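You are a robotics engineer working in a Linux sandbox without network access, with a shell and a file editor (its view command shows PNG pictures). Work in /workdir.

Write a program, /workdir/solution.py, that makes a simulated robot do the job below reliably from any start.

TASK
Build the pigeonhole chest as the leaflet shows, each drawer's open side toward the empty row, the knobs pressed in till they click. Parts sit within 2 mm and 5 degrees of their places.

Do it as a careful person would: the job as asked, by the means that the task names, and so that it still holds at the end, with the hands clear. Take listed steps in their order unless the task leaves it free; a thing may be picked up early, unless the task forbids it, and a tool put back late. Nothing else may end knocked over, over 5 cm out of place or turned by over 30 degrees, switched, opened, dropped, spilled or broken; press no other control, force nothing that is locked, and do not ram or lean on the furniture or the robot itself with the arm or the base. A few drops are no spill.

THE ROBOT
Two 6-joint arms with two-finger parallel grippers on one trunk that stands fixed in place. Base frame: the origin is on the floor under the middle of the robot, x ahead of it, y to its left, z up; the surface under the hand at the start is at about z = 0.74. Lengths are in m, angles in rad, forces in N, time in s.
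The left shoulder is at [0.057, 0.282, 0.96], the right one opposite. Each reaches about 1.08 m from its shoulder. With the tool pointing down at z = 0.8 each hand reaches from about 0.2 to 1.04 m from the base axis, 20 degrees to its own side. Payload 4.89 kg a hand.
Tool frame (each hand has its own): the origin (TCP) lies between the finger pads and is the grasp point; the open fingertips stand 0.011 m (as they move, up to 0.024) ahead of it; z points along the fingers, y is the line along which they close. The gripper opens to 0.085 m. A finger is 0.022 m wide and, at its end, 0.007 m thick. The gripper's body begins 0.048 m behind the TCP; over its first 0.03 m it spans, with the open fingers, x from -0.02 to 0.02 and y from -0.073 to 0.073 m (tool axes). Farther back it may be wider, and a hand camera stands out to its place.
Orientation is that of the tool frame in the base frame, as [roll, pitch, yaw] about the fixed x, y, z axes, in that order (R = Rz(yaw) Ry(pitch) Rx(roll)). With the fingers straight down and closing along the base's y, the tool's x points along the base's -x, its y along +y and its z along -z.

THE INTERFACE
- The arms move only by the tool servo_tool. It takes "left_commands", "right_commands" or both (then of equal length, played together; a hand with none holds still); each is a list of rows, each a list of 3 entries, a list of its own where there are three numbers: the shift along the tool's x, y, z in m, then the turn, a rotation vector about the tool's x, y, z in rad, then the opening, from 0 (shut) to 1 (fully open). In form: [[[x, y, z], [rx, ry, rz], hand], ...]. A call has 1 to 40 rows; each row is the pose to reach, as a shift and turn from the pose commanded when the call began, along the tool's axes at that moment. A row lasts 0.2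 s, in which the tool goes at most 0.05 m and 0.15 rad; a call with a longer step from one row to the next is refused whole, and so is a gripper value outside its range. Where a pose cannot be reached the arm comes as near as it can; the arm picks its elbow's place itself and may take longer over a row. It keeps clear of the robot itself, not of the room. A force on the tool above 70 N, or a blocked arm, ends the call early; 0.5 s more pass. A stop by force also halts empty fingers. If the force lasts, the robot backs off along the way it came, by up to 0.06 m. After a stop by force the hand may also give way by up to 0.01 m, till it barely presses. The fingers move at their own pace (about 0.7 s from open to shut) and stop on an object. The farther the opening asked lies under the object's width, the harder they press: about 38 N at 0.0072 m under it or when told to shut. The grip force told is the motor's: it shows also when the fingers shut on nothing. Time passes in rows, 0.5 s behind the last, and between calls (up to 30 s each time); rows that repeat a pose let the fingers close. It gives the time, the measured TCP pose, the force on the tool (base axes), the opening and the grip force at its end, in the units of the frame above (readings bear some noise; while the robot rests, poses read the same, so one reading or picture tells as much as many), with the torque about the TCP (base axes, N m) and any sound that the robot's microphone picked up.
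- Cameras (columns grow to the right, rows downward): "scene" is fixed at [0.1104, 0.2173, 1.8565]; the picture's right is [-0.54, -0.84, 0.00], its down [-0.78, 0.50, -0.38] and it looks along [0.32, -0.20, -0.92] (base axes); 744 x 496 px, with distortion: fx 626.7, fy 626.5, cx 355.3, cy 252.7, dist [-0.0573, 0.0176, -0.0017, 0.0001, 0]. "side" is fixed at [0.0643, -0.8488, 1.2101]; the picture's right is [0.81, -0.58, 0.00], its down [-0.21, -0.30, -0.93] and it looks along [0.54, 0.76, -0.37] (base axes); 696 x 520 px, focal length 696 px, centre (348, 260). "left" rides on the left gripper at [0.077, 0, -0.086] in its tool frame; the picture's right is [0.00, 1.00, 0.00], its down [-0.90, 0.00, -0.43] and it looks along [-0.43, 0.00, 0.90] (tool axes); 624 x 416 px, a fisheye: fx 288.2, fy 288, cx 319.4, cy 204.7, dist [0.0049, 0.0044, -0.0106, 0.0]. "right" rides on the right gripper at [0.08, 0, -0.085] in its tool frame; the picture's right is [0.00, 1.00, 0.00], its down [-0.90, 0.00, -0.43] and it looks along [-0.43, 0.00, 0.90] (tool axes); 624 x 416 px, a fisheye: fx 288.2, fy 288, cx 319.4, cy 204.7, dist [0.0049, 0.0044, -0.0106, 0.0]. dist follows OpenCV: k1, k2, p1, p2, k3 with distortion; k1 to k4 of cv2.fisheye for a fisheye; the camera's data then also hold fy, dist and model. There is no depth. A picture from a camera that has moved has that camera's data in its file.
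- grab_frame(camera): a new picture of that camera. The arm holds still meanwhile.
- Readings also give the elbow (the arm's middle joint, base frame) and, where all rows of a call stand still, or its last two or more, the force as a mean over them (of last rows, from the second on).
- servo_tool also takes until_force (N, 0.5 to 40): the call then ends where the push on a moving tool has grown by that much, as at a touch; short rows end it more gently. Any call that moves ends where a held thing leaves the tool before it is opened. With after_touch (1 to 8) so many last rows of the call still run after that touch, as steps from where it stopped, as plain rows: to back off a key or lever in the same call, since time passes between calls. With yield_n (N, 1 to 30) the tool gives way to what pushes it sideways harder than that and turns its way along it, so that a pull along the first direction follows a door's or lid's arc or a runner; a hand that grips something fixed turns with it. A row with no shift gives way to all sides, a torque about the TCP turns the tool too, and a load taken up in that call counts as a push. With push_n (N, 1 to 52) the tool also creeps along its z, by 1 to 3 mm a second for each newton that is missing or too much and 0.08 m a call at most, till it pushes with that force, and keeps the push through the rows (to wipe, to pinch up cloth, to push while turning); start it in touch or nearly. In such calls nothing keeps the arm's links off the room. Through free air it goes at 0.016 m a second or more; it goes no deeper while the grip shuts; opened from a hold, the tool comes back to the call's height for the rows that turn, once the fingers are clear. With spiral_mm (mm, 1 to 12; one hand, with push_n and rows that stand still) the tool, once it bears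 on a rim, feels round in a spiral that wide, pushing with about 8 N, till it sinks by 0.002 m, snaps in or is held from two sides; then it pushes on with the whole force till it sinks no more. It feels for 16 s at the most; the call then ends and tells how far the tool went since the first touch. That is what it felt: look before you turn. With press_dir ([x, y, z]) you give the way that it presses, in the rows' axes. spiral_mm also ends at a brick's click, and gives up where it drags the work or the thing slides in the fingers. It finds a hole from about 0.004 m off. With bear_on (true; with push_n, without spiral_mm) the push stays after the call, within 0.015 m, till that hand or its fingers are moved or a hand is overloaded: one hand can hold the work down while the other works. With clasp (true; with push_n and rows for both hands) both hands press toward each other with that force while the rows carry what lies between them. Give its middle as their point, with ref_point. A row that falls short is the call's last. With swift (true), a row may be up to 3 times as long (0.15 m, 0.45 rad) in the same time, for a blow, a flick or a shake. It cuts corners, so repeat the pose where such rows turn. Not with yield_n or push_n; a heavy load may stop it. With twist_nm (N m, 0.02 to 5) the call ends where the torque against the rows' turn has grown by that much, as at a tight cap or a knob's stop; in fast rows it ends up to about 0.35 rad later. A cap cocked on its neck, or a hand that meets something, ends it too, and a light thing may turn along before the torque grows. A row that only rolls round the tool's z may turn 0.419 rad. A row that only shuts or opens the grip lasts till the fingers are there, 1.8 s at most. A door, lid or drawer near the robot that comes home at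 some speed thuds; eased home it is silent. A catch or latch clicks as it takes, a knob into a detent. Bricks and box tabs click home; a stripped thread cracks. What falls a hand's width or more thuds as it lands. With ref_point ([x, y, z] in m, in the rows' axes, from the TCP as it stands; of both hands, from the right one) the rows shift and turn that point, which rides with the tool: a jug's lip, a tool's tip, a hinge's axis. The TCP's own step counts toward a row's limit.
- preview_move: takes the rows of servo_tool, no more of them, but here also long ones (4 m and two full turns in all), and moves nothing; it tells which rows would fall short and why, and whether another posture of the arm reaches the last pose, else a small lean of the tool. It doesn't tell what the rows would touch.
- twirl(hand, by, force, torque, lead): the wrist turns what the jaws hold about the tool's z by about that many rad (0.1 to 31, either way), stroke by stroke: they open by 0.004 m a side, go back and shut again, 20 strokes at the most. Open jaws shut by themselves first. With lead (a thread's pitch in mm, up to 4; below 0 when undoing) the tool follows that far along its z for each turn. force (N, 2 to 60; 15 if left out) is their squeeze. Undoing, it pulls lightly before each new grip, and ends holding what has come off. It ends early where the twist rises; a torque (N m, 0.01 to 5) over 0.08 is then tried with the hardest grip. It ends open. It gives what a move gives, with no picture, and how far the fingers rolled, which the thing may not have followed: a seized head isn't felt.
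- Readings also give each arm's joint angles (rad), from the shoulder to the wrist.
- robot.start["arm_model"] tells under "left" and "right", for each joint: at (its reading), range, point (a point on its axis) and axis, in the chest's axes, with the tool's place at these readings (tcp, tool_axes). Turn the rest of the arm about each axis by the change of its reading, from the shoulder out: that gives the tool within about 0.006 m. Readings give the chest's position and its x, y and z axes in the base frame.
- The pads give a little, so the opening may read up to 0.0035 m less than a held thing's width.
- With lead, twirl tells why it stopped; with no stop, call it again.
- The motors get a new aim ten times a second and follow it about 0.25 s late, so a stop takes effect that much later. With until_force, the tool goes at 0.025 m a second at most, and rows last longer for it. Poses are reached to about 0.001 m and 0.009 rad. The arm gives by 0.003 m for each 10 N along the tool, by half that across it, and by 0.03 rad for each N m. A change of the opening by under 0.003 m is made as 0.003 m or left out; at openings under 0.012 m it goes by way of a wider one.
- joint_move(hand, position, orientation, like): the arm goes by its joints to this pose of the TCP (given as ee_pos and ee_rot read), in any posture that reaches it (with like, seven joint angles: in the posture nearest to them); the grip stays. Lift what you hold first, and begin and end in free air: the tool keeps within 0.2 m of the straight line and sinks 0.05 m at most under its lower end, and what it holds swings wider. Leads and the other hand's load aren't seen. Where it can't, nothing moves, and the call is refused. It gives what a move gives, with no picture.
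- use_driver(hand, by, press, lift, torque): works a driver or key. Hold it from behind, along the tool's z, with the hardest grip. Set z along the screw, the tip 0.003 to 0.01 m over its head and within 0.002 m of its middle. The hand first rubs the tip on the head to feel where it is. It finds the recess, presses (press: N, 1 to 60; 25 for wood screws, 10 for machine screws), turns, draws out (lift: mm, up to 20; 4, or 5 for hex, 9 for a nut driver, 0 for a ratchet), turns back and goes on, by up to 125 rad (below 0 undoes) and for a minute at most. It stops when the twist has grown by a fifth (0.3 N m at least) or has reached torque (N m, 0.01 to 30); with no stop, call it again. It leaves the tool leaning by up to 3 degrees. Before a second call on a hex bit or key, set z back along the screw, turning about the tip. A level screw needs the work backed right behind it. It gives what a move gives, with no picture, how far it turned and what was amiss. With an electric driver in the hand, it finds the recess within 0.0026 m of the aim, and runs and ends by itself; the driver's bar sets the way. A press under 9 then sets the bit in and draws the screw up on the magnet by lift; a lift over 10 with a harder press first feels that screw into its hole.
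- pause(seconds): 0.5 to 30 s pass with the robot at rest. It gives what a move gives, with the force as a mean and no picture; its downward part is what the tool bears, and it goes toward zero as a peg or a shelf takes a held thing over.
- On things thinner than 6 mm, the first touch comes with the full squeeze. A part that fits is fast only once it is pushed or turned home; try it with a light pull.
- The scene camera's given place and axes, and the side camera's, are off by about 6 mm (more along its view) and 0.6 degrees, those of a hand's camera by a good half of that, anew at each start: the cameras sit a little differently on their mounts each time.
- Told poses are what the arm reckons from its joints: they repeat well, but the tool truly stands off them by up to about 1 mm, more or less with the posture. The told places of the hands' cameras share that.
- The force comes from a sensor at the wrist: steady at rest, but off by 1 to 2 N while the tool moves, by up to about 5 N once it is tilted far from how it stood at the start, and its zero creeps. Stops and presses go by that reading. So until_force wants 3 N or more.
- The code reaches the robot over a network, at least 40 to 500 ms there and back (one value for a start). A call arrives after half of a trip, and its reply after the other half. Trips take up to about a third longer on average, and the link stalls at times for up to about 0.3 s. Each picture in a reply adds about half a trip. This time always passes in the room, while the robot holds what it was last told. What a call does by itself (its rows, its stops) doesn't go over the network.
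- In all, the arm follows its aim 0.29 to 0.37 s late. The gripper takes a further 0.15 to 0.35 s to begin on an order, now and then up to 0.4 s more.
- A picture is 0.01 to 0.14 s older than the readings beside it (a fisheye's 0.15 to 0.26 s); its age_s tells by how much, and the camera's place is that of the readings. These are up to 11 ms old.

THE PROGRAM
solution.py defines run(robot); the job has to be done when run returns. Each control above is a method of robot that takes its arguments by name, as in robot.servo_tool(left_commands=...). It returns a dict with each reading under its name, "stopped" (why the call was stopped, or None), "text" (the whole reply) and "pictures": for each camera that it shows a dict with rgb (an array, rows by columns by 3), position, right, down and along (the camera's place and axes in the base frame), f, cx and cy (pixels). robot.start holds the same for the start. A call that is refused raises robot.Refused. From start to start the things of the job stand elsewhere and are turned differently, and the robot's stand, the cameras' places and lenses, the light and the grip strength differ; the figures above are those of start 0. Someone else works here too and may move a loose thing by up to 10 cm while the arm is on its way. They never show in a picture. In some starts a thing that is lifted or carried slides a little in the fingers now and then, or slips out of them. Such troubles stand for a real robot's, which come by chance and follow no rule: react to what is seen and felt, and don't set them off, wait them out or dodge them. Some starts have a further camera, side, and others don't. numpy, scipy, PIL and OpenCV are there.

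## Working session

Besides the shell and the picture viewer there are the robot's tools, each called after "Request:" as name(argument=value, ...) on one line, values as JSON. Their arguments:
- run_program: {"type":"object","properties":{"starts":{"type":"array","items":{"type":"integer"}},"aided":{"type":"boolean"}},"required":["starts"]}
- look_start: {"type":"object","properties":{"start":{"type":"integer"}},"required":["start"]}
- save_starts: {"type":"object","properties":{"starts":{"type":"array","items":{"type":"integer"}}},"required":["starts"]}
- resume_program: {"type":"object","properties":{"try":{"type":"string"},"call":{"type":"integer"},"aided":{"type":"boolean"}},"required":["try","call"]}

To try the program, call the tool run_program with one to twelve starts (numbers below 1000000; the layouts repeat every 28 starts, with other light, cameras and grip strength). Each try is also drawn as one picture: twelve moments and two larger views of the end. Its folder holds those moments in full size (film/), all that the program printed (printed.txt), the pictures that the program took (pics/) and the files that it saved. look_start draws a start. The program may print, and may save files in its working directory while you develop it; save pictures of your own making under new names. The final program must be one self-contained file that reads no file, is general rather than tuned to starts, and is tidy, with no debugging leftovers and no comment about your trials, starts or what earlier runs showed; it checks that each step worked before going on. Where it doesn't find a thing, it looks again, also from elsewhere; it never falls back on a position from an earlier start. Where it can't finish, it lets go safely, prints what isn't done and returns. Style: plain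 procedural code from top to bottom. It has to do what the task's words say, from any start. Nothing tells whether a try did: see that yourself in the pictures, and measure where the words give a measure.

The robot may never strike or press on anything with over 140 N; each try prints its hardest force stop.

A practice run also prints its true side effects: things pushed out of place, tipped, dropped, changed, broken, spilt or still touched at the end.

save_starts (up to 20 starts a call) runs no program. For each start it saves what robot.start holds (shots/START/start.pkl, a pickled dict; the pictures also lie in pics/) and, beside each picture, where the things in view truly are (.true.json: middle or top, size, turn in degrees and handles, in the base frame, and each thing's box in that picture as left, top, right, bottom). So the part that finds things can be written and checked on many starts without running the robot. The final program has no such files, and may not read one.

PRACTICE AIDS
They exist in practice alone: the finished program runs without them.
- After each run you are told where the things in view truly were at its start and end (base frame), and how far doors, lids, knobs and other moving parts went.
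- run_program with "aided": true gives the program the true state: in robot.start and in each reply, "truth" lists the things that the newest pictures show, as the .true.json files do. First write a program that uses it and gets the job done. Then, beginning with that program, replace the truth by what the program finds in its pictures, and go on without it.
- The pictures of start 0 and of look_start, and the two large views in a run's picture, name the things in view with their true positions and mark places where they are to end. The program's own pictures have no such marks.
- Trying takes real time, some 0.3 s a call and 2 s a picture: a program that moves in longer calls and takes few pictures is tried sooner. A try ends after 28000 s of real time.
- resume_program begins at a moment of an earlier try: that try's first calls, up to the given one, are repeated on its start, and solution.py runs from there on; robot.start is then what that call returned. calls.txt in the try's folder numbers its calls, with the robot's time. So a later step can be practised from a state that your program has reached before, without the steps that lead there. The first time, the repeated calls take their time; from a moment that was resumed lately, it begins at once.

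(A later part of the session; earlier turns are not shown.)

```bash
cd /workdir && cat src/f_work.py
```

```text
# ---------------------------------------------------------------- planning

WIDTH = {"shelf": 0.006, "upright": 0.006, "strip": 0.018, "drawer": 0.055, "knob": 0.02}
LIFT = {"shelf": 0.085, "upright": 0.085, "strip": 0.03, "drawer": 0.085, "knob": 0.03}


def grip_at(tips, yaw, lean, width, play=0.012, cost=0.0):
    """A way to hold a part: the tool's pose in the part's level frame, and the openings shut and before."""
    return {"tool": tool(tips, yaw, lean) @ pose((0, 0, -fingertip(width))), "width": width,
            "opening": width + play, "cost": cost}


def fitting_grips(kind):
    """The grips with which a part can be put into the chest."""
    if kind == "knob":
        return [grip_at((0.0075, 0, -0.0003), np.pi, -0.87, 0.02)]
    if kind == "strip":
        return [grip_at((x, 0, 0.0018), yaw, 0, 0.018, cost=abs(x) * 12)
                for x in np.arange(-4, 5) * 0.023 for yaw in (0, np.pi)]
    height, yaws, play = (0.038, (-np.pi / 2, np.pi / 2), 0.012) if kind == "drawer" else (0.034, (0, np.pi), 0.016)
    return [grip_at((0, 0, height), yaw, lean, WIDTH[kind], play, abs(lean) * 3)
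            for lean in (0, 0.15, -0.15, 0.3, -0.3) for yaw in yaws]


def moving_grips(one):
    """The grips with which a drawer or a knob can be taken out of a tight spot."""
    if one["kind"] == "drawer":
        return [grip_at((0, 0, 0.04 if k % 2 else 0.054), k * np.pi / 2, lean, 0.055 if k % 2 else 0.049, 0.008, abs(lean))
                for k in range(4) for lean in (0, 0.25, -0.25)]
    if one["kind"] in TIPPED:
        length, width, height = SHAPES[one["kind"]]["boxes"][0, 1]
        return tipping_grips(one["kind"]) + [
            grip_at((0, 0, height - 0.025), k * np.pi / 2, 0, 2 * (length if k % 2 else width), 0.008, 2) for k in range(4)]
    walls = [yaw_of(T) - yaw_of(one["pose"]) for T in (state["case"], state["fixed"][-1]["pose"])]
    yaws = np.r_[np.arange(12) * np.pi / 6, np.add.outer(walls, np.arange(4) * np.pi / 2).ravel()]
    grips = []
    for yaw, lean, aside in product(yaws, (0, 0.3, -0.3), np.arange(-3, 4) * 0.0025):
        ends = np.outer((-1, 1), KNOB_PROFILE[:, 1]) * abs(np.cos(yaw)) - KNOB_PROFILE[:, 0] * np.sin(yaw)
        middle = (aside + 0.002 * np.cos(yaw), (ends.max() + ends.min()) / 2, 0)
        cost = min(2.5 * abs(np.sin(2 * yaw)), 1) + 0.3 * abs(np.sin(yaw)) + abs(lean) + 40 * abs(aside)
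        grips.append(grip_at(carry(flat(0, 0, 0.011 * abs(lean) - 0.007, yaw), middle), yaw, lean, np.ptp(ends), 0.009, cost))
    return grips


def tipping_grips(kind):
    """The slanting grips with which a fallen drawer is given a quarter turn toward upright."""
    length, width, height = SHAPES[kind]["boxes"][0, 1]
    after = flat(0, 0, 0, np.pi / 2 * (kind == "drawer on its back")) @ pose((height / 2, 0, length), (0, -np.pi / 2, 0))
    grips = [grip_at((length - 0.021, 0, height - 0.021), yaw, -lean * np.cos(yaw), 2 * width, 0.01, abs(lean - 0.8))
             for yaw in (0, np.pi) for lean in (0.8, 0.6, 1.0)]
    return [dict(grip, put=after @ grip["tool"], becomes=TIPPED[kind]) for grip in grips]


def beside(one):
    """What a gripper has to keep clear of when it takes a part."""
    return chest() + around(one)


def ease(hand, T, grip, lift, things):
    """How well a hand can work at a pose: up to about 2, less where it has failed, far below 0 if it cannot."""
    failures = sum(h == hand and np.abs(twist(inv(F) @ T) / (0.01, 0.01, 0.01, 0.2, 0.2, 0.2)).max() < 1
                   for h, F in state["failed"])
    if failures > 1 or not (reachable(hand, T) and reachable(hand, raised(T, lift))):
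        return -9.0
    free = min(room(T, grip[width], things) for width in ("width", "opening"))
    if free < 0.002 or apart(hand, raised(T, lift), PARKED[other_hand(hand)]) < 0.05:
        return -9.0
    spare = slack(hand, raised(T, lift))
    return min(free / 0.01, 1) + min(spare / 0.05, 1) + 0.3 * min(spare, 0.3) - 0.05 * wrist_turn(hand, T) ** 2 - failures / 2


def ways_to_take(one, grips, things):
    """The hands and grips that can take a part from among some things, each with its ease, the best first."""
    frame = level_frame(one["pose"])
    ways = [(ease(hand, frame @ grip["tool"], grip, LIFT[name(one)], things) - grip["cost"], hand, grip)
            for hand in HANDS for grip in grips]
    return sorted([way for way in ways if way[0] > -5], key=lambda way: -way[0])


def choose(one, things):
    """The best hand, grip and slot for bringing a part into the chest, with their ease, or None."""
    kind, plans = one["kind"], []
    if kind in TIPPED:
        return None
    slots = next(slots for needed, slots in state["to do"] if needed == kind)
    if kind == "drawer" and not one.get("faced"):
        slots = half_turns(slots[0])
    for here, hand, grip in ways_to_take(one, fitting_grips(kind), things):
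        for slot in slots:
            T = raised(state["case"] @ slot @ grip["tool"], 0.005)
            there = ease(hand, T, grip, LIFT[kind], state["fixed"] + (chest() if kind == "knob" else []))
            if kind == "knob":
                there += np.cos(yaw_of(T) + (0.9 if hand == "left" else -0.9)) - 1
            plans += [(here + there, hand, grip, slot)] * int(there > -5)
    return max(plans, key=lambda plan: plan[0], default=None)


def free_spots(one):
    """Places on the table with room round them, the roomy and near ones first."""
    points = np.array([(x, y, TABLE) for x in np.arange(0.3, 0.9, 0.03) for y in np.arange(-0.6, 0.61, 0.03)])
    free = np.minimum(distance_to(beside(one), points), inside_table(points) + 0.03)
    merit = np.minimum(free, 0.11) - 0.05 * np.linalg.norm(points - one["pose"][:3, 3], axis=1)
    return [points[k] for k in np.argsort(-merit) if free[k] > 0.065]


# ---------------------------------------------------------------- taking and moving parts

def steer(hand, view, goal, **options):
    """Moves to a pose, allowing for how far the picture says the hand stands off its aim."""
    return move(hand, state["aim"][hand] @ inv(view["tool"]) @ goal, **options)


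def check_hold(hand):
    if reading(hand, "grip_width") < state["load"]["width"] - min(0.008, state["load"]["width"] / 2):
        state["load"] = None
        raise Mishap("the part slipped out of the fingers")


def fail(hand, T, reason):
    """Notes that a hand could not work at a pose, and gives up the step."""
    state["failed"].append((hand, T))
    raise Mishap(reason)


def hover(hand, one, grip):
    """Brings the fingers to 0.02 m over a grip, by a close look at the part."""
    state["grip"][hand] = grip["opening"]
    T = level_frame(one["pose"]) @ grip["tool"]
    if travel(hand, raised(T, 0.05)):
        fail(hand, T, "the arm did not get there")
    view = look(hand)
    seen = judge(view, one, beside(one), 0.006)
    note("hover", one["kind"], seen["quality"], seen["merit"], seen["showing"], twist(inv(one["pose"]) @ seen["pose"]))
    if seen["merit"] < 0.35 and seen["quality"] < (0.5 if one["kind"] == "knob" else 0.35):
        forget(one)
        fail(hand, T, "the part is not where it was")
    turned = abs(wrap(yaw_of(seen["pose"]) - yaw_of(one["pose"])))
    one.update(seen, faced=one.get("faced", False) and turned < 0.5)
    T = level_frame(one["pose"]) @ grip["tool"]
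    if turned > 0.5 or room(T, grip["opening"], beside(one)) < 0.0015 - 0.001 * one.get("doubts", 0):
        one["doubts"] = one.get("doubts", 0) + 1
        raise Rethink()
    if steer(hand, view, raised(T, 0.02), step=0.005, until_force=5):
        fail(hand, T, "something is in the way")


def grasp(hand, one, grip):
    """Takes a part and lifts it a little."""
    hover(hand, one, grip)
    T = raised(state["aim"][hand], -0.02)
    if move(hand, T, step=0.003, until_force=4, rest=2):
        fail(hand, T, "something is in the way")
    width = set_grip(hand, 0.0)
    note("closed", width, float(reading(hand, "gripper_force")), reading(hand, "wrist_force"))
    if not min(grip["width"], WIDTH[name(one)]) - 0.003 < width < grip["width"] + 0.003:
        let_go(hand, width + 0.008)
        fail(hand, T, "the fingers did not close on the part")
    forget(one)
    held = inv(level_frame(one["pose"]) @ grip["tool"]) @ one["pose"]
    state["load"] = {"hand": hand, "part": one, "grip": grip, "width": width, "taken": held, "held": held}
    move(hand, raised(state["aim"][hand], 0.03), step=0.008)
    check_hold(hand)


def let_go(hand, opening):
    set_grip(hand, opening)
    state["load"] = None
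    move(hand, raised(state["aim"][hand], 0.04), step=0.01)


def carry_to(T, height):
    """Takes the held part to so high over a pose of the tool."""
    hand = state["load"]["hand"]
    stopped = travel(hand, raised(T, height))
    check_hold(hand)
    if stopped:
        fail(hand, T, "the arm did not get there")


def set_down(T):
    """Puts the held part on the table, which it should meet when the tool is at T."""
    hand, grip = state["load"]["hand"], state["load"]["grip"]
    carry_to(T, 0.035)
    move(hand, raised(T, -0.012), step=0.002, until_force=3)
    let_go(hand, grip["opening"] + 0.004)


def prospect(one, kind, T):
    """How well the work could go on with a part if it lay at T, as that kind: up to about 4."""
    moved, things = dict(thing(kind, T), faced=one.get("faced")), beside(one)
    if kind in TIPPED:
        return 2 * max([ease(hand, T @ grip["tool"], grip, 0.03, things) for hand in HANDS for grip in tipping_grips(kind)])
    plan = choose(moved, things)
    return plan[0] if plan else -9.0


def relocate(one):
    """Moves a drawer or a knob to a free spot, turned so that it can be fitted from there."""
    for _, hand, grip in ways_to_take(one, moving_grips(one), beside(one))[:6]:
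        put, kind = grip.get("put", grip["tool"]), grip.get("becomes", one["kind"])
        for spot in free_spots(one)[:120:3]:
            poses = [flat(*spot[:2], one["pose"][2, 3], yaw) for yaw in np.arange(12) * np.pi / 6]
            options = [(prospect(one, kind, T), T) for T in poses if ease(hand, T @ put, grip, 0.03, beside(one)) > 1]
            merit, T = max(options, key=lambda option: option[0], default=(0, None))
            if merit > 2.8:
                note("relocate", one["kind"], hand, twist(one["pose"]), twist(grip["tool"]), twist(T))
                grasp(hand, one, grip)
                set_down(T @ put)
                take_stock([look_at(hand, spot, 0.2)], [name(one)])
                return True
    return False


def drag(strip):
    """Slides a strip under the fingertips to where it can be gripped."""
    rim, near = SHAPES["strip"]["mark"][::5, :3], beside(strip)
    presses = [grip_at((x, 0, 0.01), yaw, 0, 0.05, 0, abs(x) * 10)
               for x in (0, 0.05, -0.05) for yaw in (np.pi / 2, -np.pi / 2)]
    ways = ways_to_take(strip, presses, near)
    for distance, (_, hand, press) in product((0.025, 0.04, 0.06, 0.085, 0.11, 0.14), ways[:4]):
        options = []
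        for a, yaw in product(np.arange(16) * np.pi / 8, (0, 2 * distance, -2 * distance)):
            way = [strip["pose"] @ flat(t * distance * np.cos(a), t * distance * np.sin(a), 0, t * yaw)
                   for t in np.linspace(0.01 / distance, 1, 6)]
            points = np.vstack([carry(T, rim) for T in way])
            if distance_to(near, points).min() > 0.003 and inside_table(points).min() > -0.01:
                merit = prospect(strip, "strip", way[-1])
                if merit > 3.6 - 10 * distance and min(ease(hand, T @ press["tool"], press, 0.03, near) for T in way) > -5:
                    options.append((merit - abs(yaw), way[-1]))
        if options:
            goal = max(options, key=lambda option: option[0])[1]
            note("drag", hand, twist(press["tool"]), twist(inv(strip["pose"]) @ goal))
            hover(hand, strip, press)
            move(hand, raised(state["aim"][hand], -0.025), step=0.002, until_force=4)
            move(hand, goal @ inv(strip["pose"]) @ state["aim"][hand], step=0.004, push_n=6)
            move(hand, raised(state["aim"][hand], 0.04), step=0.01)
            forget(strip)
            take_stock([look_at(hand, goal[:3, 3], 0.22)], ["strip"])
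            return True
    return False


def make_room(kind):
    """Moves a part of a kind to where it can be taken for fitting, or else a neighbour out of its way."""
    parts = sorted(of_kind(kind), key=lambda one: -one.get("merit", 1))
    if kind not in BOARDS and any((drag if kind == "strip" else relocate)(one) for one in parts):
        return True
    neighbours = [(distance_to(parts, one["pose"][None, :3, 3])[0], one) for one in of_kind("drawer") + of_kind("knob")]
    return any(relocate(one) for away, one in sorted(neighbours, key=lambda n: n[0]) if 0 < away < 0.1)
```

```bash
cd /workdir && cat src/g_fit.py
```

```text
# ---------------------------------------------------------------- watching a held part

def watch(hand, place, kind):
    """Posts the free hand beside the working one, where its camera sees a place from the side."""
    watcher = other_hand(hand)
    side = 1 if watcher == "left" else -1
    working = np.vstack([arm_balls(hand, raised(state["aim"][hand], dz)) for dz in (0, -0.04)])
    state["grip"][watcher] = 0.0
    for back, swing in product((0, 0.04, 0.09, 0.15), (0, 0.3, -0.3)):
        bearing, away, height = (1.25 + swing, 0.2 + back, 0.12) if kind == "knob" else (0.9 + swing, 0.26 + back, 0.19)
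        ahead = np.array([np.cos(bearing), -side * np.sin(bearing), 0])
        T = pose(vector=(np.arctan2(away, height) - 0.5) * np.cross(ahead, UP)) @ tool((0, 0, 0), -side * (bearing + 1.05))
        T[:3, 3] = place - away * ahead + height * UP - T[:3, :3] @ state["mount"][watcher][:3, 3]
        if min(apart(watcher, S, working) for S in route(watcher, T)) > 0.022 and room(T, 0, state["fixed"]) > 0.02:
            if back or swing: note("WATCH", back, swing)
            return fly(watcher, T)
    note("WATCH none")


def in_hand(views, kind, held):
    """A held part's pose in the tool frame as the pictures show it, and how sure that is."""
    T = views[0]["tool"]
    pivot = pose(held[:3, 3] if kind == "knob" else (0, 0, fingertip(WIDTH[kind]) - 0.008))

    def slid(x):
        return pivot @ pose(x[:3], x[3:6]) @ inv(pivot) @ held

    def posed(x, view):
        return inv(eye(view)) @ T @ np.diag([1, 1 + x[6], 1, 1]) @ slid(x)

    def sights(x):
        pairs = [(view, outline(view, [thing(kind, T @ slid(x))], chest())) for view in views]
        return [(view, edges) for view, edges in pairs if len(edges) > 12]

    spread = np.array([0.01, 0.001, 0.01, 0.003, 0.1, 0.01, 1e-4 / WIDTH[kind]])
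    searches = [(0, 0, 0.002, 0.03), (0, 0, 0.012, 0.16), (0.022, 0, 0.012, 0.16), (0, 0, 0.025, 0.4)]
    searches += [(sunk, swung, 0.012, 0.16) for sunk in (0, 0.02) for swung in (-0.3, 0.3)]
    if kind == "knob":
        spread[3:6] = (0.03, 0.2, 0.03)
        searches = [(0, 0, 0.002, 0.09)] + [(0, swung, 0.008, 0.25) for swung in (0, 0.45, -0.45, 0.9, -0.9, 1.35, -1.35)]
    best = (held, 0.0)
    for sunk, swung, shift, swing in searches:
        x = np.array([0, 0, sunk, 0, swung, 0, 0])
        if best[1] < 0.52 and sights(x):
            x = sweep(sights(x), posed, x, np.array([shift, 0, shift, 0, swing, 0, 0]))
            x, quality = polish(sights(x), posed, x, spread) if sights(x) else (x, 0.0)
            if quality > best[1] + 0.04:
                note("  in hand", quality, x, [len(e) for _, e in sights(x)])
                best = (slid(x), quality)
    return best


def sight(hand, kind):
    """Pictures by both hands: the working hand's view, the case in it (or None) and how surely the held part shows."""
    check_hold(hand)
    views, load = [look(hand), look(other_hand(hand))], state["load"]
    case, from_side = (see_case(view, [thing(kind, views[0]["tool"] @ load["held"])]) for view in views)
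    if case is None and from_side is None:
        return views[0], None, 0.0
    if case is None or from_side is None:
        case = from_side = from_side if case is None else case
    views[1]["told"] = case @ inv(from_side) @ views[1]["told"]
    state["case"] = levelled(case)
    load["held"], quality = in_hand(views, kind, load["held"])
    return views[0], case, quality


# ---------------------------------------------------------------- fitting parts into the chest

ENTRY = {"shelf": 0.07, "upright": 0.07, "strip": 0.009, "drawer": 0.07, "knob": 0.007}
LET_GO = {"shelf": 0.0, "upright": 0.0, "strip": 0.0, "drawer": 0.034, "knob": 0.001}
HALF_LENGTH = {"shelf": 0.092, "upright": 0.083, "strip": 0.075, "drawer": 0.03, "knob": 0.0}


def offset(hand, goal, part, kind):
    """How a part stands off a goal, in level axes that turn with the hand: shift of its leading end, and turn."""
    axes = turn((0, 0, yaw_of(state["aim"][hand])))
    lead = (0.022 if kind == "knob" else 0, 0, 0)
    return np.r_[(carry(part, lead) - carry(goal, lead)) @ axes, twist(part @ inv(goal))[3:] @ axes]


def bring(hand, kind, slot):
    """Takes the held part over its slot, high enough even if it has slid in the fingers."""
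    above = state["case"] @ raised(slot, ENTRY[kind])
    carry_to(above @ inv(state["load"]["held"]), 0.02 if kind in ("strip", "knob") else 0.035)
    watch(hand, above[:3, 3], kind)


def line_up(hand, kind, slot):
    """Brings the held part just over its slot. Returns its height over the slot."""
    above, load = raised(slot, ENTRY[kind] + 0.003), state["load"]
    for attempt in range(7):
        view, case, quality = sight(hand, kind)
        if case is None:
            find_case(other_hand(hand))
            bring(hand, kind, slot)
            continue
        if kind == "knob" and (quality < 0.3 or not -0.6 < twist(load["held"] @ inv(load["taken"]))[4] < 0.3):
            raise Mishap("the knob has turned in the fingers")
        off = offset(hand, case @ above, view["tool"] @ load["held"], kind)
        note("off", off)
        worst = max(abs(off[0]), abs(off[1]) + abs(off[5]) * HALF_LENGTH[kind], abs(off[2]) / 3)
        straight = np.abs(off[3:5]).max() < (0.05 if kind == "knob" else 0.012)
        if worst < 0.0005 + 0.0002 * attempt and straight and quality > 0.3:
            return ENTRY[kind] + 0.003 + off[2]
        steer(hand, view, raised(case @ above, 0.01 * (quality < 0.3)) @ inv(load["held"]), step=0.01, rest=2)
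    raise Mishap("the part could not be lined up")


def jiggle(hand, kind, drop, size):
    """Lowers a held part slowly while its ends feel about for their way in."""
    T, poses = state["aim"][hand], []
    middle = flat(*(T @ state["load"]["held"])[:3, 3], yaw_of(T))
    for k in range(1, 39):
        a, b, c = size * min(k / 3, (38 - k) / 5, 1) * np.sin(2 * np.pi * k / np.array([8, 11, 13]))
        if kind in ("drawer", "knob"):
            x, y, yaw = a, b, c / 0.1 * (kind == "drawer")
        else:
            x, y, yaw = 0.7 * c, (a + b) / 2, (a - b) / 2 / HALF_LENGTH[kind]
        poses.append(middle @ flat(x, y, -drop * k / 38, yaw) @ inv(middle) @ T)
    return play(hand, poses + [poses[-1]] * 2)


def lower(hand, by, force, step):
    """Goes down till it meets resistance. Returns how far it got."""
    start = state["aim"][hand]
    move(hand, raised(start, -by), step=step, until_force=force, rest=2)
    return start[2, 3] - measured(hand)[2, 3]


def put_in(hand, kind, slot):
    """Feeds the held part into its slot and lets go of it there."""
    bring(hand, kind, slot)
    for attempt in range(6):
        height = line_up(hand, kind, slot)
        move(hand, raised(state["aim"][hand], ENTRY[kind] + 0.0005 - height))
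        jiggle(hand, kind, 0.0025 if kind == "knob" else 0.0035, 0.0012 + 0.0003 * attempt)
        lower(hand, 0.005, 4, 0.001)
        view, case, quality = sight(hand, kind)
        off = offset(hand, (state["case"] if case is None else case) @ slot, view["tool"] @ state["load"]["held"], kind)
        note("OFF", kind, off, quality)
        height = off[2]
        if kind == "knob":
            entered = height < 0.004 and np.linalg.norm(off[:2]) < 0.003 and np.abs(off[3:5]).max() < 0.25
        else:
            entered = height < ENTRY[kind] - 0.005 and np.abs(off[3:5]).max() < 0.04
        for push in range(5 if entered and quality > 0.3 else 0):
            height -= lower(hand, height - LET_GO[kind] + 0.004 * (kind in BOARDS + ("strip",)), 5, 0.002)
            note("down", kind, 1000 * height, reading(hand, "wrist_force"))
            if height < LET_GO[kind] + 0.004:
                return let_go(hand, WIDTH[kind] + 0.008)
            jiggle(hand, kind, 0.001, 0.0012 + 0.0004 * push)
            height -= 0.001
        move(hand, raised(state["aim"][hand], ENTRY[kind] + 0.012 - height), step=0.004, rest=2)
    raise Mishap("the part would not go in")


TOP = {"shelf": 0.07, "upright": 0.07, "strip": 0.01, "drawer": 0.07, "knob": 0.007}


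def press_home(hand, kind, slot):
    """Presses on a part with shut fingers, and feels that it sits at its height. A knob has to click too."""
    top = raised(state["case"] @ slot, TOP[kind])
    yaws = [heading(hand, top[:3, 3])] if kind == "knob" else yaw_of(top) + np.array([-1, 1]) * np.pi / 2
    T = min((tool(top[:3, 3], yaw) for yaw in yaws), key=lambda T: abs(wrist_turn(hand, T)))
    T = leaned_to_reach(hand, T @ pose((0, 0, -fingertip(0))))
    state["grip"][hand] = 0.0
    park(other_hand(hand))
    move(hand, raised(T, 0.045), rest=2)
    for force in (25, 35, 48) if kind == "knob" else (0, 12, 20):
        lower(hand, state["aim"][hand][2, 3] - T[2, 3] + 0.008, 5, 0.002)
        if force:
            play(hand, [state["aim"][hand]] * 8, push_n=force)
            note("pushed", reading(hand, "wrist_force"), 1000 * (measured(hand)[2, 3] - T[2, 3]))
            move(hand, raised(T, 0.008), step=0.004)
            lower(hand, 0.016, 5, 0.002)
        height = measured(hand)[2, 3] - T[2, 3]
        note("PRESSED", kind, force, 1000 * height, state["heard"])
        move(hand, raised(T, 0.012), step=0.006)
        if height < -0.005:
            raise Mishap("the part is not in its place")
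        if height < 0.0013 and (kind != "knob" or "snap" in state["heard"] or "click" in state["heard"]):
            return
    raise GiveUp("a " + kind + " does not sit right")


def free_hands():
    """Sets down on the table what a hand still holds: where it lay before, or else on a free spot."""
    if not state["load"]:
        return
    hand, one, grip = (state["load"][key] for key in ("hand", "part", "grip"))
    rests = [one["pose"]] * (one["kind"] not in BOARDS)
    rests += [pose(spot - (*one["pose"][:2, 3], TABLE)) @ one["pose"] for spot in free_spots(one)[:90:3]]
    for held, rest in product(("held", "taken"), rests):
        T = rest @ inv(state["load"][held])
        if ease(hand, T, grip, 0.035, beside(one)) > -5 and lowest(T, grip["opening"]) > TABLE - 0.005:
            try:
                return set_down(T)
            except Mishap:
                if not state["load"]:
                    return
    lower(hand, state["aim"][hand][2, 3] - TABLE, 4, 0.004)
    let_go(hand, grip["opening"])


def fit_part(kind):
    """Brings a part of a kind into its slot, looking again after whatever goes wrong."""
    mishaps = 0
    for _ in range(24):
        place = None
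        try:
            if not of_kind(kind):
                raise Mishap("no such part is in sight")
            plans = [(choose(one, beside(one)), one) for one in of_kind(kind)]
            plans = [(plan, one) for plan, one in plans if plan]
            if not plans:
                place = of_kind(kind)[mishaps % len(of_kind(kind))]["pose"][:3, 3]
                if not make_room(kind):
                    raise Mishap("there is no room for the fingers")
                continue
            (_, hand, grip, slot), one = max(
                plans, key=lambda p: p[0][0] + 2 * min(p[1].get("merit", 1), 0.7) + 9 * p[1].get("faced", 0))
            place = one["pose"][:3, 3]
            if kind == "drawer" and not one.get("faced"):
                face_drawer(one)
                continue
            note("PLAN", kind, hand, twist(one["pose"]), twist(grip["tool"]))
            state["heard"] = ""
            grasp(hand, one, grip)
            put_in(hand, kind, slot)
            press_home(hand, kind, slot)
            state["built"].append((kind, slot))
            return
        except Rethink:
            note("RETHINK")
            continue
        except Mishap as mishap:
            note("MISHAP", mishap)
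            free_hands()
            look_again(kind, place, mishaps)
            mishaps += 1
    raise GiveUp("a " + kind + " could not be fitted")


def steps():
    """The leaflet's steps: each part with its slot in the case's frame. The row at -y stays empty."""
    cells = [(x, y) for y in (0.056, 0) for x in (-0.062, 0, 0.062)]
    order = [("shelf", half_turns(flat(0, y, 0.006))) for y in (0.028, -0.028)]
    order += [("upright", half_turns(flat(x, 0, 0.006, np.pi / 2))) for x in (0.031, -0.031)]
    order += [("strip", half_turns(flat(0, y, 0.076))) for y in (0.09, -0.09)]
    order += [("drawer", [flat(x, y, 0.006)]) for x, y in cells]
    order += [("knob", [flat(x, y, 0.091, k * np.pi / 8) @ pose(vector=(0, np.pi / 2, 0)) for k in range(16)])
              for x, y in sorted(cells, key=lambda cell: -carry(state["case"], (*cell, 0))[0])]
    return order


def build():
    survey()
    if np.sin(yaw_of(state["case"])) > 0:
        state["case"] = state["case"] @ flat(0, 0, 0, np.pi)
    state["to do"] = steps()
    while state["to do"]:
        if len(state["to do"]) == NUMBER["knob"]:
            take_stock(overview("right") + overview("left"), ["knob"])
        fit_part(state["to do"][0][0])
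        state["to do"].pop(0)


def run(robot):
    state.update(robot=robot, read=robot.start, built=[], fixed=[], loose=[], failed=[], load=None, heard="")
    state["aim"] = {hand: measured(hand) for hand in HANDS}
    state["grip"] = {hand: FULL_OPENING for hand in HANDS}
    state["mount"] = {hand: inv(measured(hand)) @ camera_pose(robot.start["pictures"][hand]) for hand in HANDS}
    state["mount_error"] = {hand: np.eye(4) for hand in HANDS}
    try:
        build()
        note("DONE")
    except (GiveUp, robot.Refused) as reason:
        note("GIVEUP", reason)
        left = {kind: number - sum(built == kind for built, _ in state["built"]) for kind, number in NUMBER.items()}
        print("Not finished: %s. Still to fit: %s." % (reason, ", ".join("%d x %s" % (n, k) for k, n in left.items() if n)))
        free_hands()
    travel("left", PARK["left"])
```

```bash
cd /workdir && cat dbg.py; echo ------; cat drop.py; echo ------; cat rs.py; echo ------; cat ed.py; echo -----; cat lib.py; echo -----; cat t35.py; echo ----; cat lg.sh; cat mk.sh; cat mkfinal.py; cat sc_topple.py
```

```text
import pickle as _pk, traceback as _tb
_log = open("log.txt", "w")
_views = []
def note(*a):
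    def f(x):
        if isinstance(x, np.ndarray):
            k = 1e3 if np.abs(x).max() < 0.3 and len(x) != 3 else 1
            return "[" + " ".join(("%.1f" if k > 1 else "%.2f") % (v * k) for v in x) + "]"
        return "%.4g" % x if isinstance(x, float) else ('STOP ' + str(x)[8:20] + str(x).partition('):')[2][:40] if str(x).startswith('stopped') else str(x)[:400])
    print("%4.0f v%d" % (state["read"]["time_s"], len(_views) - 1), *map(f, a), file=_log, flush=True)
_look = look
def look(hand):
    view = _look(hand)
    keep = {k: v for k, v in view.items() if k not in ("light", "logs", "red")}
    keep["rgb"] = cv2.imencode(".png", view["rgb"])[1]
    keep["state"] = _pk.dumps({k: v for k, v in state.items() if k not in ("robot", "read")})
    _views.append(keep)
    return view
_take = take_readings
def take_readings(reply):
    if reply["stopped"] and "as much as was asked" not in reply["stopped"]:
        note("HALT", " " + reply["stopped"][:200])
    if "short" in reply["text"]:
        note("SHORT", [l[:200] for l in reply["text"].split("\n") if "short" in l])
    if "sound" in reply["text"] or "heard" in reply["text"]:
        note("SOUND", [l for l in reply["text"].split("\n") if "sound" in l or "heard" in l])
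    return _take(reply)
_run = run
def run(robot):
    try:
        _run(robot)
    except Exception:
        note("CRASH"); _tb.print_exc(file=_log); _log.flush(); print("CRASH")
    finally:
        _pk.dump(_views, open("views.pkl", "wb"))
------


_fly = fly
_rng = [None]
_P = {"strip": 0.55, "drawer": 0.25, "knob": 0.3}
def fly(hand, goal):
    load = state["load"]
    if _rng[0] is None:
        _rng[0] = np.random.default_rng(int(abs(state["robot"].start["pictures"]["scene"]["position"][0]) * 1e6))
    rng = _rng[0]
    if load and load["hand"] == hand and not load.get("tried") and rng.random() < _P.get(name(load["part"]), 0):
        poses, last = [], state["aim"][hand]
        for g in route(hand, goal):
            g = leaned_to_reach(hand, g); poses += line(hand, last, g); last = g
        n = int(rng.integers(3, max(min(int(0.8 * len(poses)), 30), 4)))
        poses = poses[:n + 2]
        back = inv(state["aim"][hand])
        rows = [twist(back @ T) for T in poses]
        rows = [[r[:3].tolist(), r[3:].tolist(), (load["width"] + 0.008) / FULL_OPENING if k >= n - 1 else 0.0] for k, r in enumerate(rows)]
        take_readings(state["robot"].servo_tool(**{hand + "_commands": rows}))
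        state["aim"][hand] = measured(hand)
        note("DROPPED", load["part"]["kind"], n, poses[n - 1][:3, 3], "from", load["part"]["pose"][:3, 3], "case", state["case"][:3, 3])
        move(hand, raised(state["aim"][hand], 0.03))
        set_grip(hand, 0.0)
        for cam in ("scene",):
            reply = state["robot"].grab_frame(camera=cam)
            for t in reply.get("truth", []):
                if name(load["part"]) in t["name"] and np.hypot(*(np.array(t["centre"][:2]) - state["case"][:2, 3])) > 0.0:
                    note("   TRUTH", t["name"], np.array(t["centre"]) * 1000, t.get("foot_top_z"))
        return None
    if load:
        load["tried"] = True
    return _fly(hand, goal)
------
"""python rs.py RUN VIEW scenario.py : builds solution.py that resumes from that view"""
import sys,pickle,glob,os
run,k,sc=sys.argv[1],int(sys.argv[2]),sys.argv[3]
d=sorted(glob.glob(f'runs/{run}*/views.pkl'))[-1]
v=pickle.load(open(d,'rb'))[k]
calls=[l.split()[0] for l in open(os.path.dirname(d)+'/calls.txt') if 'grab_frame' in l]
open('_res.py','w').write('''
_STATE=%r
def build():
    robot=state["robot"]
    state.update(_pk.loads(_STATE)); state.setdefault("failed",[]); state["robot"]=robot
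    scenario()
    while state["to do"]:
        if len(state["to do"]) == NUMBER["knob"]:
            if globals().get("STOP_AT_KNOBS"): return
            take_stock(overview("right") + overview("left"), ["knob"])
        fit_part(state["to do"][0][0])
        state["to do"].pop(0)
def run(robot):
    state.update(robot=robot, read=robot.pause(seconds=0.5), heard="")
    try:
        try:
            build(); note("DONE")
        except (GiveUp, robot.Refused) as reason:
            note("GIVEUP", reason); free_hands()
        for hand in HANDS: fly(hand, PARK[hand])
    except Exception:
        note("CRASH"); _tb.print_exc(file=_log); _log.flush(); print("CRASH")
    finally:
        _pk.dump(_views, open("views.pkl", "wb"))
''' % v['state'] + open(sc).read())
os.system('sh mk.sh _res.py'); print('call',calls[k])
------
import re
def sub(f,a,b):
    f='src/'+f+'.py'; s=open(f).read(); assert s.count(a)==1,(f,a,s.count(a)); open(f,'w').write(s.replace(a,b))
def cut(f,name,new):
    f='src/'+f+'.py'; s=open(f).read()
    i=s.index('def %s('%name); j=re.search(r'\n\n\n',s[i:]); j=i+j.start() if j else len(s.rstrip())
    open(f,'w').write(s[:i]+new.strip('\n')+s[j:] if new else s[:i]+s[j+3:])
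-----
import pickle,glob,time,sys
src=''.join(open(f).read() for f in sorted(glob.glob('/workdir/src/*.py')))
exec(compile(src,'all','exec'),globals())
from dev import tile
def note(*a): pass
STARTS=[28,29,30,31,32,35,37,41,46,47,49,50]
def survey(s):
    sh,st,pp=pickle.load(open(f'/workdir/runs/008_start{s}/shots.pkl','rb'))
    state['read']=st
    state['mount']={h:inv(measured(h))@camera_pose(pp[h]) for h in HANDS}
    state['mount_error']={h:np.eye(4) for h in HANDS}
    try: state['mount_error']=pickle.load(open(f'/workdir/cal/{s}.pkl','rb'))
    except Exception: pass
    return [dict(make_view(x[1],x[2],{x[1]:(camera_pose(x[2])@inv(state['mount'][x[1]]),0.085)}),name=x[0]) for x in sh],st['truth']
def true(truth,name):
    return [flat(*t['centre'][:2],t['foot_top_z'][0],np.radians(t['yaw'])) for t in truth if name in t['name']]
def draw(view,items,s=2,crop=None):
    im=cv2.resize(view['rgb'][...,::-1],None,fx=s,fy=s,interpolation=cv2.INTER_CUBIC); U=[]
    for P,col in items:
        uv=pixels(view,carry(inv(eye(view)),P)); U.append(uv)
        for u in uv: cv2.circle(im,(int(round(((u[0]+.5)*s-.5)*16)),int(round(((u[1]+.5)*s-.5)*16))),14,col,-1,cv2.LINE_AA,4)
    if crop:
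        U=np.vstack(U); a=np.clip(U.min(0)-crop,0,None).astype(int)*s; b=(U.max(0)+crop).astype(int)*s; im=im[a[1]:b[1],a[0]:b[0]]
    return im
def shown(view,parts,others=[]): return carry(parts[0]['pose'],outline(view,parts,others)[:,:3])
def fmt(a,k=1e3,f='%6.1f'): return ' '.join(f%(v*k) for v in a)
def ray(view,uv):
    x=(np.array(uv,float)-(view['cx'],view['cy']))/(view['f'],view['fy']); td=np.linalg.norm(x); t=td
    for _ in range(9): t=td/np.polyval(np.r_[view['dist'][::-1],1.0],t*t)
    return eye(view)[:3,3],eye(view)[:3,:3]@np.r_[x/td*np.sin(t),np.cos(t)]
def hit(view,uv,k,val):
    p,d=ray(view,uv); return p+d*(val-p[k])/d[k]
_cache={}
def V(run,k):
    """view k of a run folder prefix; also restores the state of that moment"""
    if run not in _cache:
        f=sorted(glob.glob(f'/workdir/runs/{run}*/views.pkl'))[-1]; _cache.clear(); _cache[run]=pickle.load(open(f,'rb'))
    v=dict(_cache[run][k]); state.update(pickle.loads(v['state'])); v['rgb']=cv2.imdecode(v['rgb'],1)
    return make_view(v['hand'],v,v.get('grippers') or {v['hand']:(v['tool'],v['opening'])})
-----
from lib import *
import lib
def show(fs): return ' '.join('%.2f/q%.2f%s(%.0f,%.0f,%.0f)'%(f['merit'],f['quality'],f['kind'].partition('its')[2],*1000*f['pose'][:3,3]) for f in fs[:4])
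def top(run,k,kind,base):
    v=V(run,k); b=[o for o in chest()+around() if o['kind']==base][0]
    others=chest()+[o for o in around() if name(o)!=kind]; t=time.time()
    fs=[f for sh in SHAPES if sh.startswith(kind) for f in search([v],sh,others,b['pose'][:3,3],0.11,8,TOPS[base])]
    print(run,k,kind,base,'%.1fs'%(time.time()-t),show(sorted(fs,key=lambda f:-f['merit'])))
def tab(run,k,kind):
    v=V(run,k); others=chest()+[o for o in around() if name(o)!=kind]
    for sh in SHAPES:
        if sh.startswith(kind): print(run,k,sh,show(search([v],sh,others,count=25 if sh=='knob' else 6)))
if __name__=='__main__':
    for k in (353,363): top('024_start6',k,'knob','block')
    for k in (344,332): top('024_start6',k,'knob','rack'); top('024_start6',k,'knob','case')
    for k in (178,169): top('024_start5',k,'strip','case')
    for k in (287,309,319): top('024_start0',k,'drawer','case')
    for k in (323,292): tab('024_start10',k,'knob')
    for k in (186,188): tab('024_start9',k,'strip')
----
for d in runs/$1_start*; do echo "== $d"; grep -E "MISHAP|HALT|SHORT|thud|GIVEUP|DONE|CRASH|RETHINK|NO WAY|WATCH|drag|blocked" $d/log.txt | sed 's/; the commanded pose is now the measured one//' | cut -c1-${2:-90} | awk '{k=$3 $4 $5 $6 $7; if(k==p){n++} else {if(n)print "     (+" n ")"; n=0; print}; p=k} END{if(n)print "     (+" n ")"}'; done
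cd /workdir; cat src/*.py dbg.py $1 > solution.py; python -m py_compile solution.py
import glob,re,py_compile,sys
src=''.join(open(f).read() for f in sorted(glob.glob('src/*.py')))
out=[l for l in src.split('\n') if not re.match(r'\s*(if .*: )?note\(',l)]
text='\n'.join(out).rstrip('\n')+'\n'
assert 'note(' not in text
name=sys.argv[1] if len(sys.argv)>1 else 'solution.py'
open(name,'w').write(text); py_compile.compile(name,doraise=True)
print(len(out),'lines; longest',max(map(len,out)))
STOP_AT_KNOBS=True
def scenario():
    for one,kind in zip(of_kind("drawer"),("drawer on its side","drawer on its back")):
        g=tipping_grips(kind)
        grips=[dict(x,tool=flat(0,0,0,a)@x["put"],put=x["tool"]) for x in g for a in (0,np.pi)]
        if kind=="drawer on its side":
            if not one.get("faced"): face_drawer(one)
        for _,hand,grip in ways_to_take(one,grips,beside(one))[:1]:
            spot=free_spots(one)[0]
            T=max([flat(*spot,y) for y in np.arange(12)*np.pi/6],key=lambda T:ease(hand,T@grip["put"],grip,0.03,beside(one)))
            note("TOPPLE",kind,hand,twist(T))
            grasp(hand,one,grip); set_down(T@grip["put"])
            one=thing(kind,T@flat(0,0,0,np.pi*(kind=="drawer on its back"))); state["loose"].append(one)
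        if kind=="drawer on its back":
            one["pose"]=T
            grips=[dict(x,tool=flat(0,0,0,np.pi)@x["tool"]) for x in g]
            for _,hand,grip in ways_to_take(one,grips,beside(one))[:1]:
                T=max([flat(*spot,y) for y in np.arange(12)*np.pi/6],key=lambda T:ease(hand,T@grip["put"],grip,0.03,beside(one)))
                note("TOPPLE2",kind,hand,twist(T))
                grasp(hand,one,grip); set_down(T@grip["put"])
    state["loose"]=[o for o in state["loose"] if name(o)!="drawer"]
    note("TOPPLED")
```

```bash
cd /workdir && ls runs | tail -40; ls runs/024_start5 | head; cat t16.py; cat t27.py; nproc
```

```text
021_start136
021_start137
021_start138
021_start139
022_start140
022_start141
022_start142
022_start143
022_start144
022_start145
022_start146
022_start147
022_start148
022_start149
022_start150
022_start151
023_start152
023_start153
023_start154
023_start155
023_start156
023_start157
023_start158
023_start159
023_start160
023_start161
023_start162
023_start163
024_start0
024_start1
024_start10
024_start11
024_start12
024_start13
024_start2
024_start3
024_start5
024_start6
024_start8
024_start9
calls.txt
film
film.png
log.txt
pics
printed.txt
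solution.py
views.pkl
from lib import *
run=sys.argv[1]; ims=[]
for k in map(int,sys.argv[2:]):
    v=V(run,k); im=v['rgb'][...,::-1].copy(); cv2.putText(im,str(k),(5,20),0,0.7,(0,255,255),2); ims.append(im)
cv2.imwrite('v/a.png',tile(ims,3 if len(ims)>4 else 2))
from lib import *
run=sys.argv[1]; c=np.array(list(map(float,sys.argv[2].split(',')))); r=float(sys.argv[3]); ims=[]
for k in map(int,sys.argv[4:]):
    v=V(run,k); p=carry(inv(eye(v)),c[None]); uv=pixels(v,p)[0]; s=int(r/np.linalg.norm(p)*v['f'])
    im=cv2.getRectSubPix(v['rgb'][...,::-1].copy(),(2*s,2*s),tuple(map(float,uv))); im=cv2.resize(im,(380,380),interpolation=cv2.INTER_CUBIC)
    cv2.putText(im,str(k),(5,20),0,0.7,(0,255,255),2); ims.append(im)
cv2.imwrite('v/a.png',tile(ims,4))
2
```

```bash
cd /workdir && for s in 3 12; do echo == $s; grep -nE "DROPPED|TRUTH|MISHAP|GIVEUP|drag|stock strip" runs/024_start$s/log.txt | cut -c1-170 | head -30; done
```

```text
== 3
2:  95 v17 stock strip 2 1.00(641,-223) 0.91(540,-49) 0.37(440,197)
95: 466 v55 drag right [-0.00 -0.00 0.03 -2.22 2.22 0.00] [23.1 -9.6 0.0 -0.0 -0.0 -0.0]
97: 506 v57 stock strip 2 0.94(663,-233) 0.91(540,-49)
102: 523 v58 DROPPED strip 15 [0.74 -0.10 0.93] from [0.66 -0.23 0.74] case [0.67 -0.05 0.74]
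103: 526 v58    TRUTH edge strip [540.00 -49.00 745.00] [0.74, 0.75]
104: 526 v58    TRUTH edge strip [664.00 -172.00 745.00] [0.74, 0.75]
105: 526 v58 MISHAP the part slipped out of the fingers
107: 538 v61 stock strip 2 0.95(540,-48) 0.89(664,-172) 0.45(844,-12)
110: 538 v61 drag right [-0.00 0.00 0.03 2.22 2.22 -0.00] [-55.4 23.0 -0.0 -0.0 0.0 -120.0]
112: 590 v63 stock strip 2 0.89(664,-172) 0.69(514,-97)
130: 660 v70 MISHAP there is no room for the fingers
132: 673 v73 stock strip 1 0.95(664,-172) 0.46(845,-151)
135: 673 v73 MISHAP there is no room for the fingers
137: 713 v76 stock strip 1 0.82(664,-172) 0.46(845,-150)
140: 713 v76 MISHAP there is no room for the fingers
142: 756 v79 stock strip 1 0.53(664,-169) 0.47(845,-150)
145: 828 v87 stock strip 1 0.79(665,-171) 0.38(1036,552)
148: 828 v87 MISHAP there is no room for the fingers
150: 871 v90 stock strip 1 0.81(664,-172) 0.48(845,-151)
153: 871 v90 MISHAP there is no room for the fingers
155: 914 v93 stock strip 1 0.77(665,-172) 0.48(845,-150)
158: 914 v93 MISHAP there is no room for the fingers
160: 952 v96 stock strip 1 0.93(664,-172) 0.46(845,-151)
163:1022 v104 stock strip 1 0.82(665,-172) 0.37(709,552) 0.36(440,198)
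166:1022 v104 MISHAP there is no room for the fingers
168:1064 v107 stock strip 1 0.81(664,-172) 0.47(845,-150)
171:1064 v107 MISHAP there is no room for the fingers
173:1109 v110 stock strip 1 0.51(664,-168) 0.48(845,-151)
176:1179 v118 stock strip 1 0.74(665,-171) 0.38(1038,552)
179:1179 v118 MISHAP there is no room for the fingers
== 12
2:  83 v17 stock strip 2 0.97(517,-329) 0.91(561,45) 0.39(750,-602)
96: 486 v55 DROPPED strip 5 [0.58 0.11 0.93] from [0.56 0.04 0.74] case [0.69 -0.01 0.74]
97: 490 v55    TRUTH edge strip [574.00 32.00 745.00] [0.74, 0.75]
98: 490 v55    TRUTH edge strip [785.00 -11.00 821.00] [0.816, 0.826]
99: 490 v55 MISHAP the part slipped out of the fingers
101: 501 v58 stock strip 1 0.94(575,32) 0.37(728,218)
107: 544 v59 DROPPED strip 5 [0.59 0.10 0.93] from [0.57 0.03 0.74] case [0.70 -0.01 0.74]
108: 547 v59    TRUTH edge strip [577.00 19.00 745.00] [0.74, 0.75]
109: 547 v59    TRUTH edge strip [785.00 -11.00 821.00] [0.816, 0.826]
110: 547 v59 MISHAP the part slipped out of the fingers
112: 558 v62 stock strip 1 0.94(578,19) 0.40(738,218)
123: 675 v66 MISHAP there is no room for the fingers
125: 692 v69 stock strip 1 0.77(578,20) 0.37(709,219)
128: 750 v77 stock strip 1 0.86(578,20) 0.45(1011,-602)
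131: 750 v77 MISHAP there is no room for the fingers
133: 798 v80 stock strip 1 0.86(578,19) 0.38(739,218)
136: 798 v80 MISHAP there is no room for the fingers
138: 840 v83 stock strip 1 0.86(577,19)
141: 840 v83 MISHAP there is no room for the fingers
143: 877 v86 stock strip 1 0.82(578,19)
146: 935 v94 stock strip 1 0.84(578,20) 0.40(712,-602) 0.37(442,189)
149: 935 v94 MISHAP there is no room for the fingers
151: 983 v97 stock strip 1 0.90(578,19) 0.35(728,218)
154: 983 v97 MISHAP there is no room for the fingers
156:1024 v100 stock strip 1 0.73(578,19) 0.40(709,219)
159:1024 v100 MISHAP there is no room for the fingers
161:1060 v103 stock strip 1 0.83(578,19) 0.36(739,218)
164:1117 v111 stock strip 1 0.87(578,20) 0.42(551,-603) 0.41(987,204)
167:1117 v111 MISHAP there is no room for the fingers
169:1166 v114 stock strip 1 0.86(578,19) 0.41(739,218)
```

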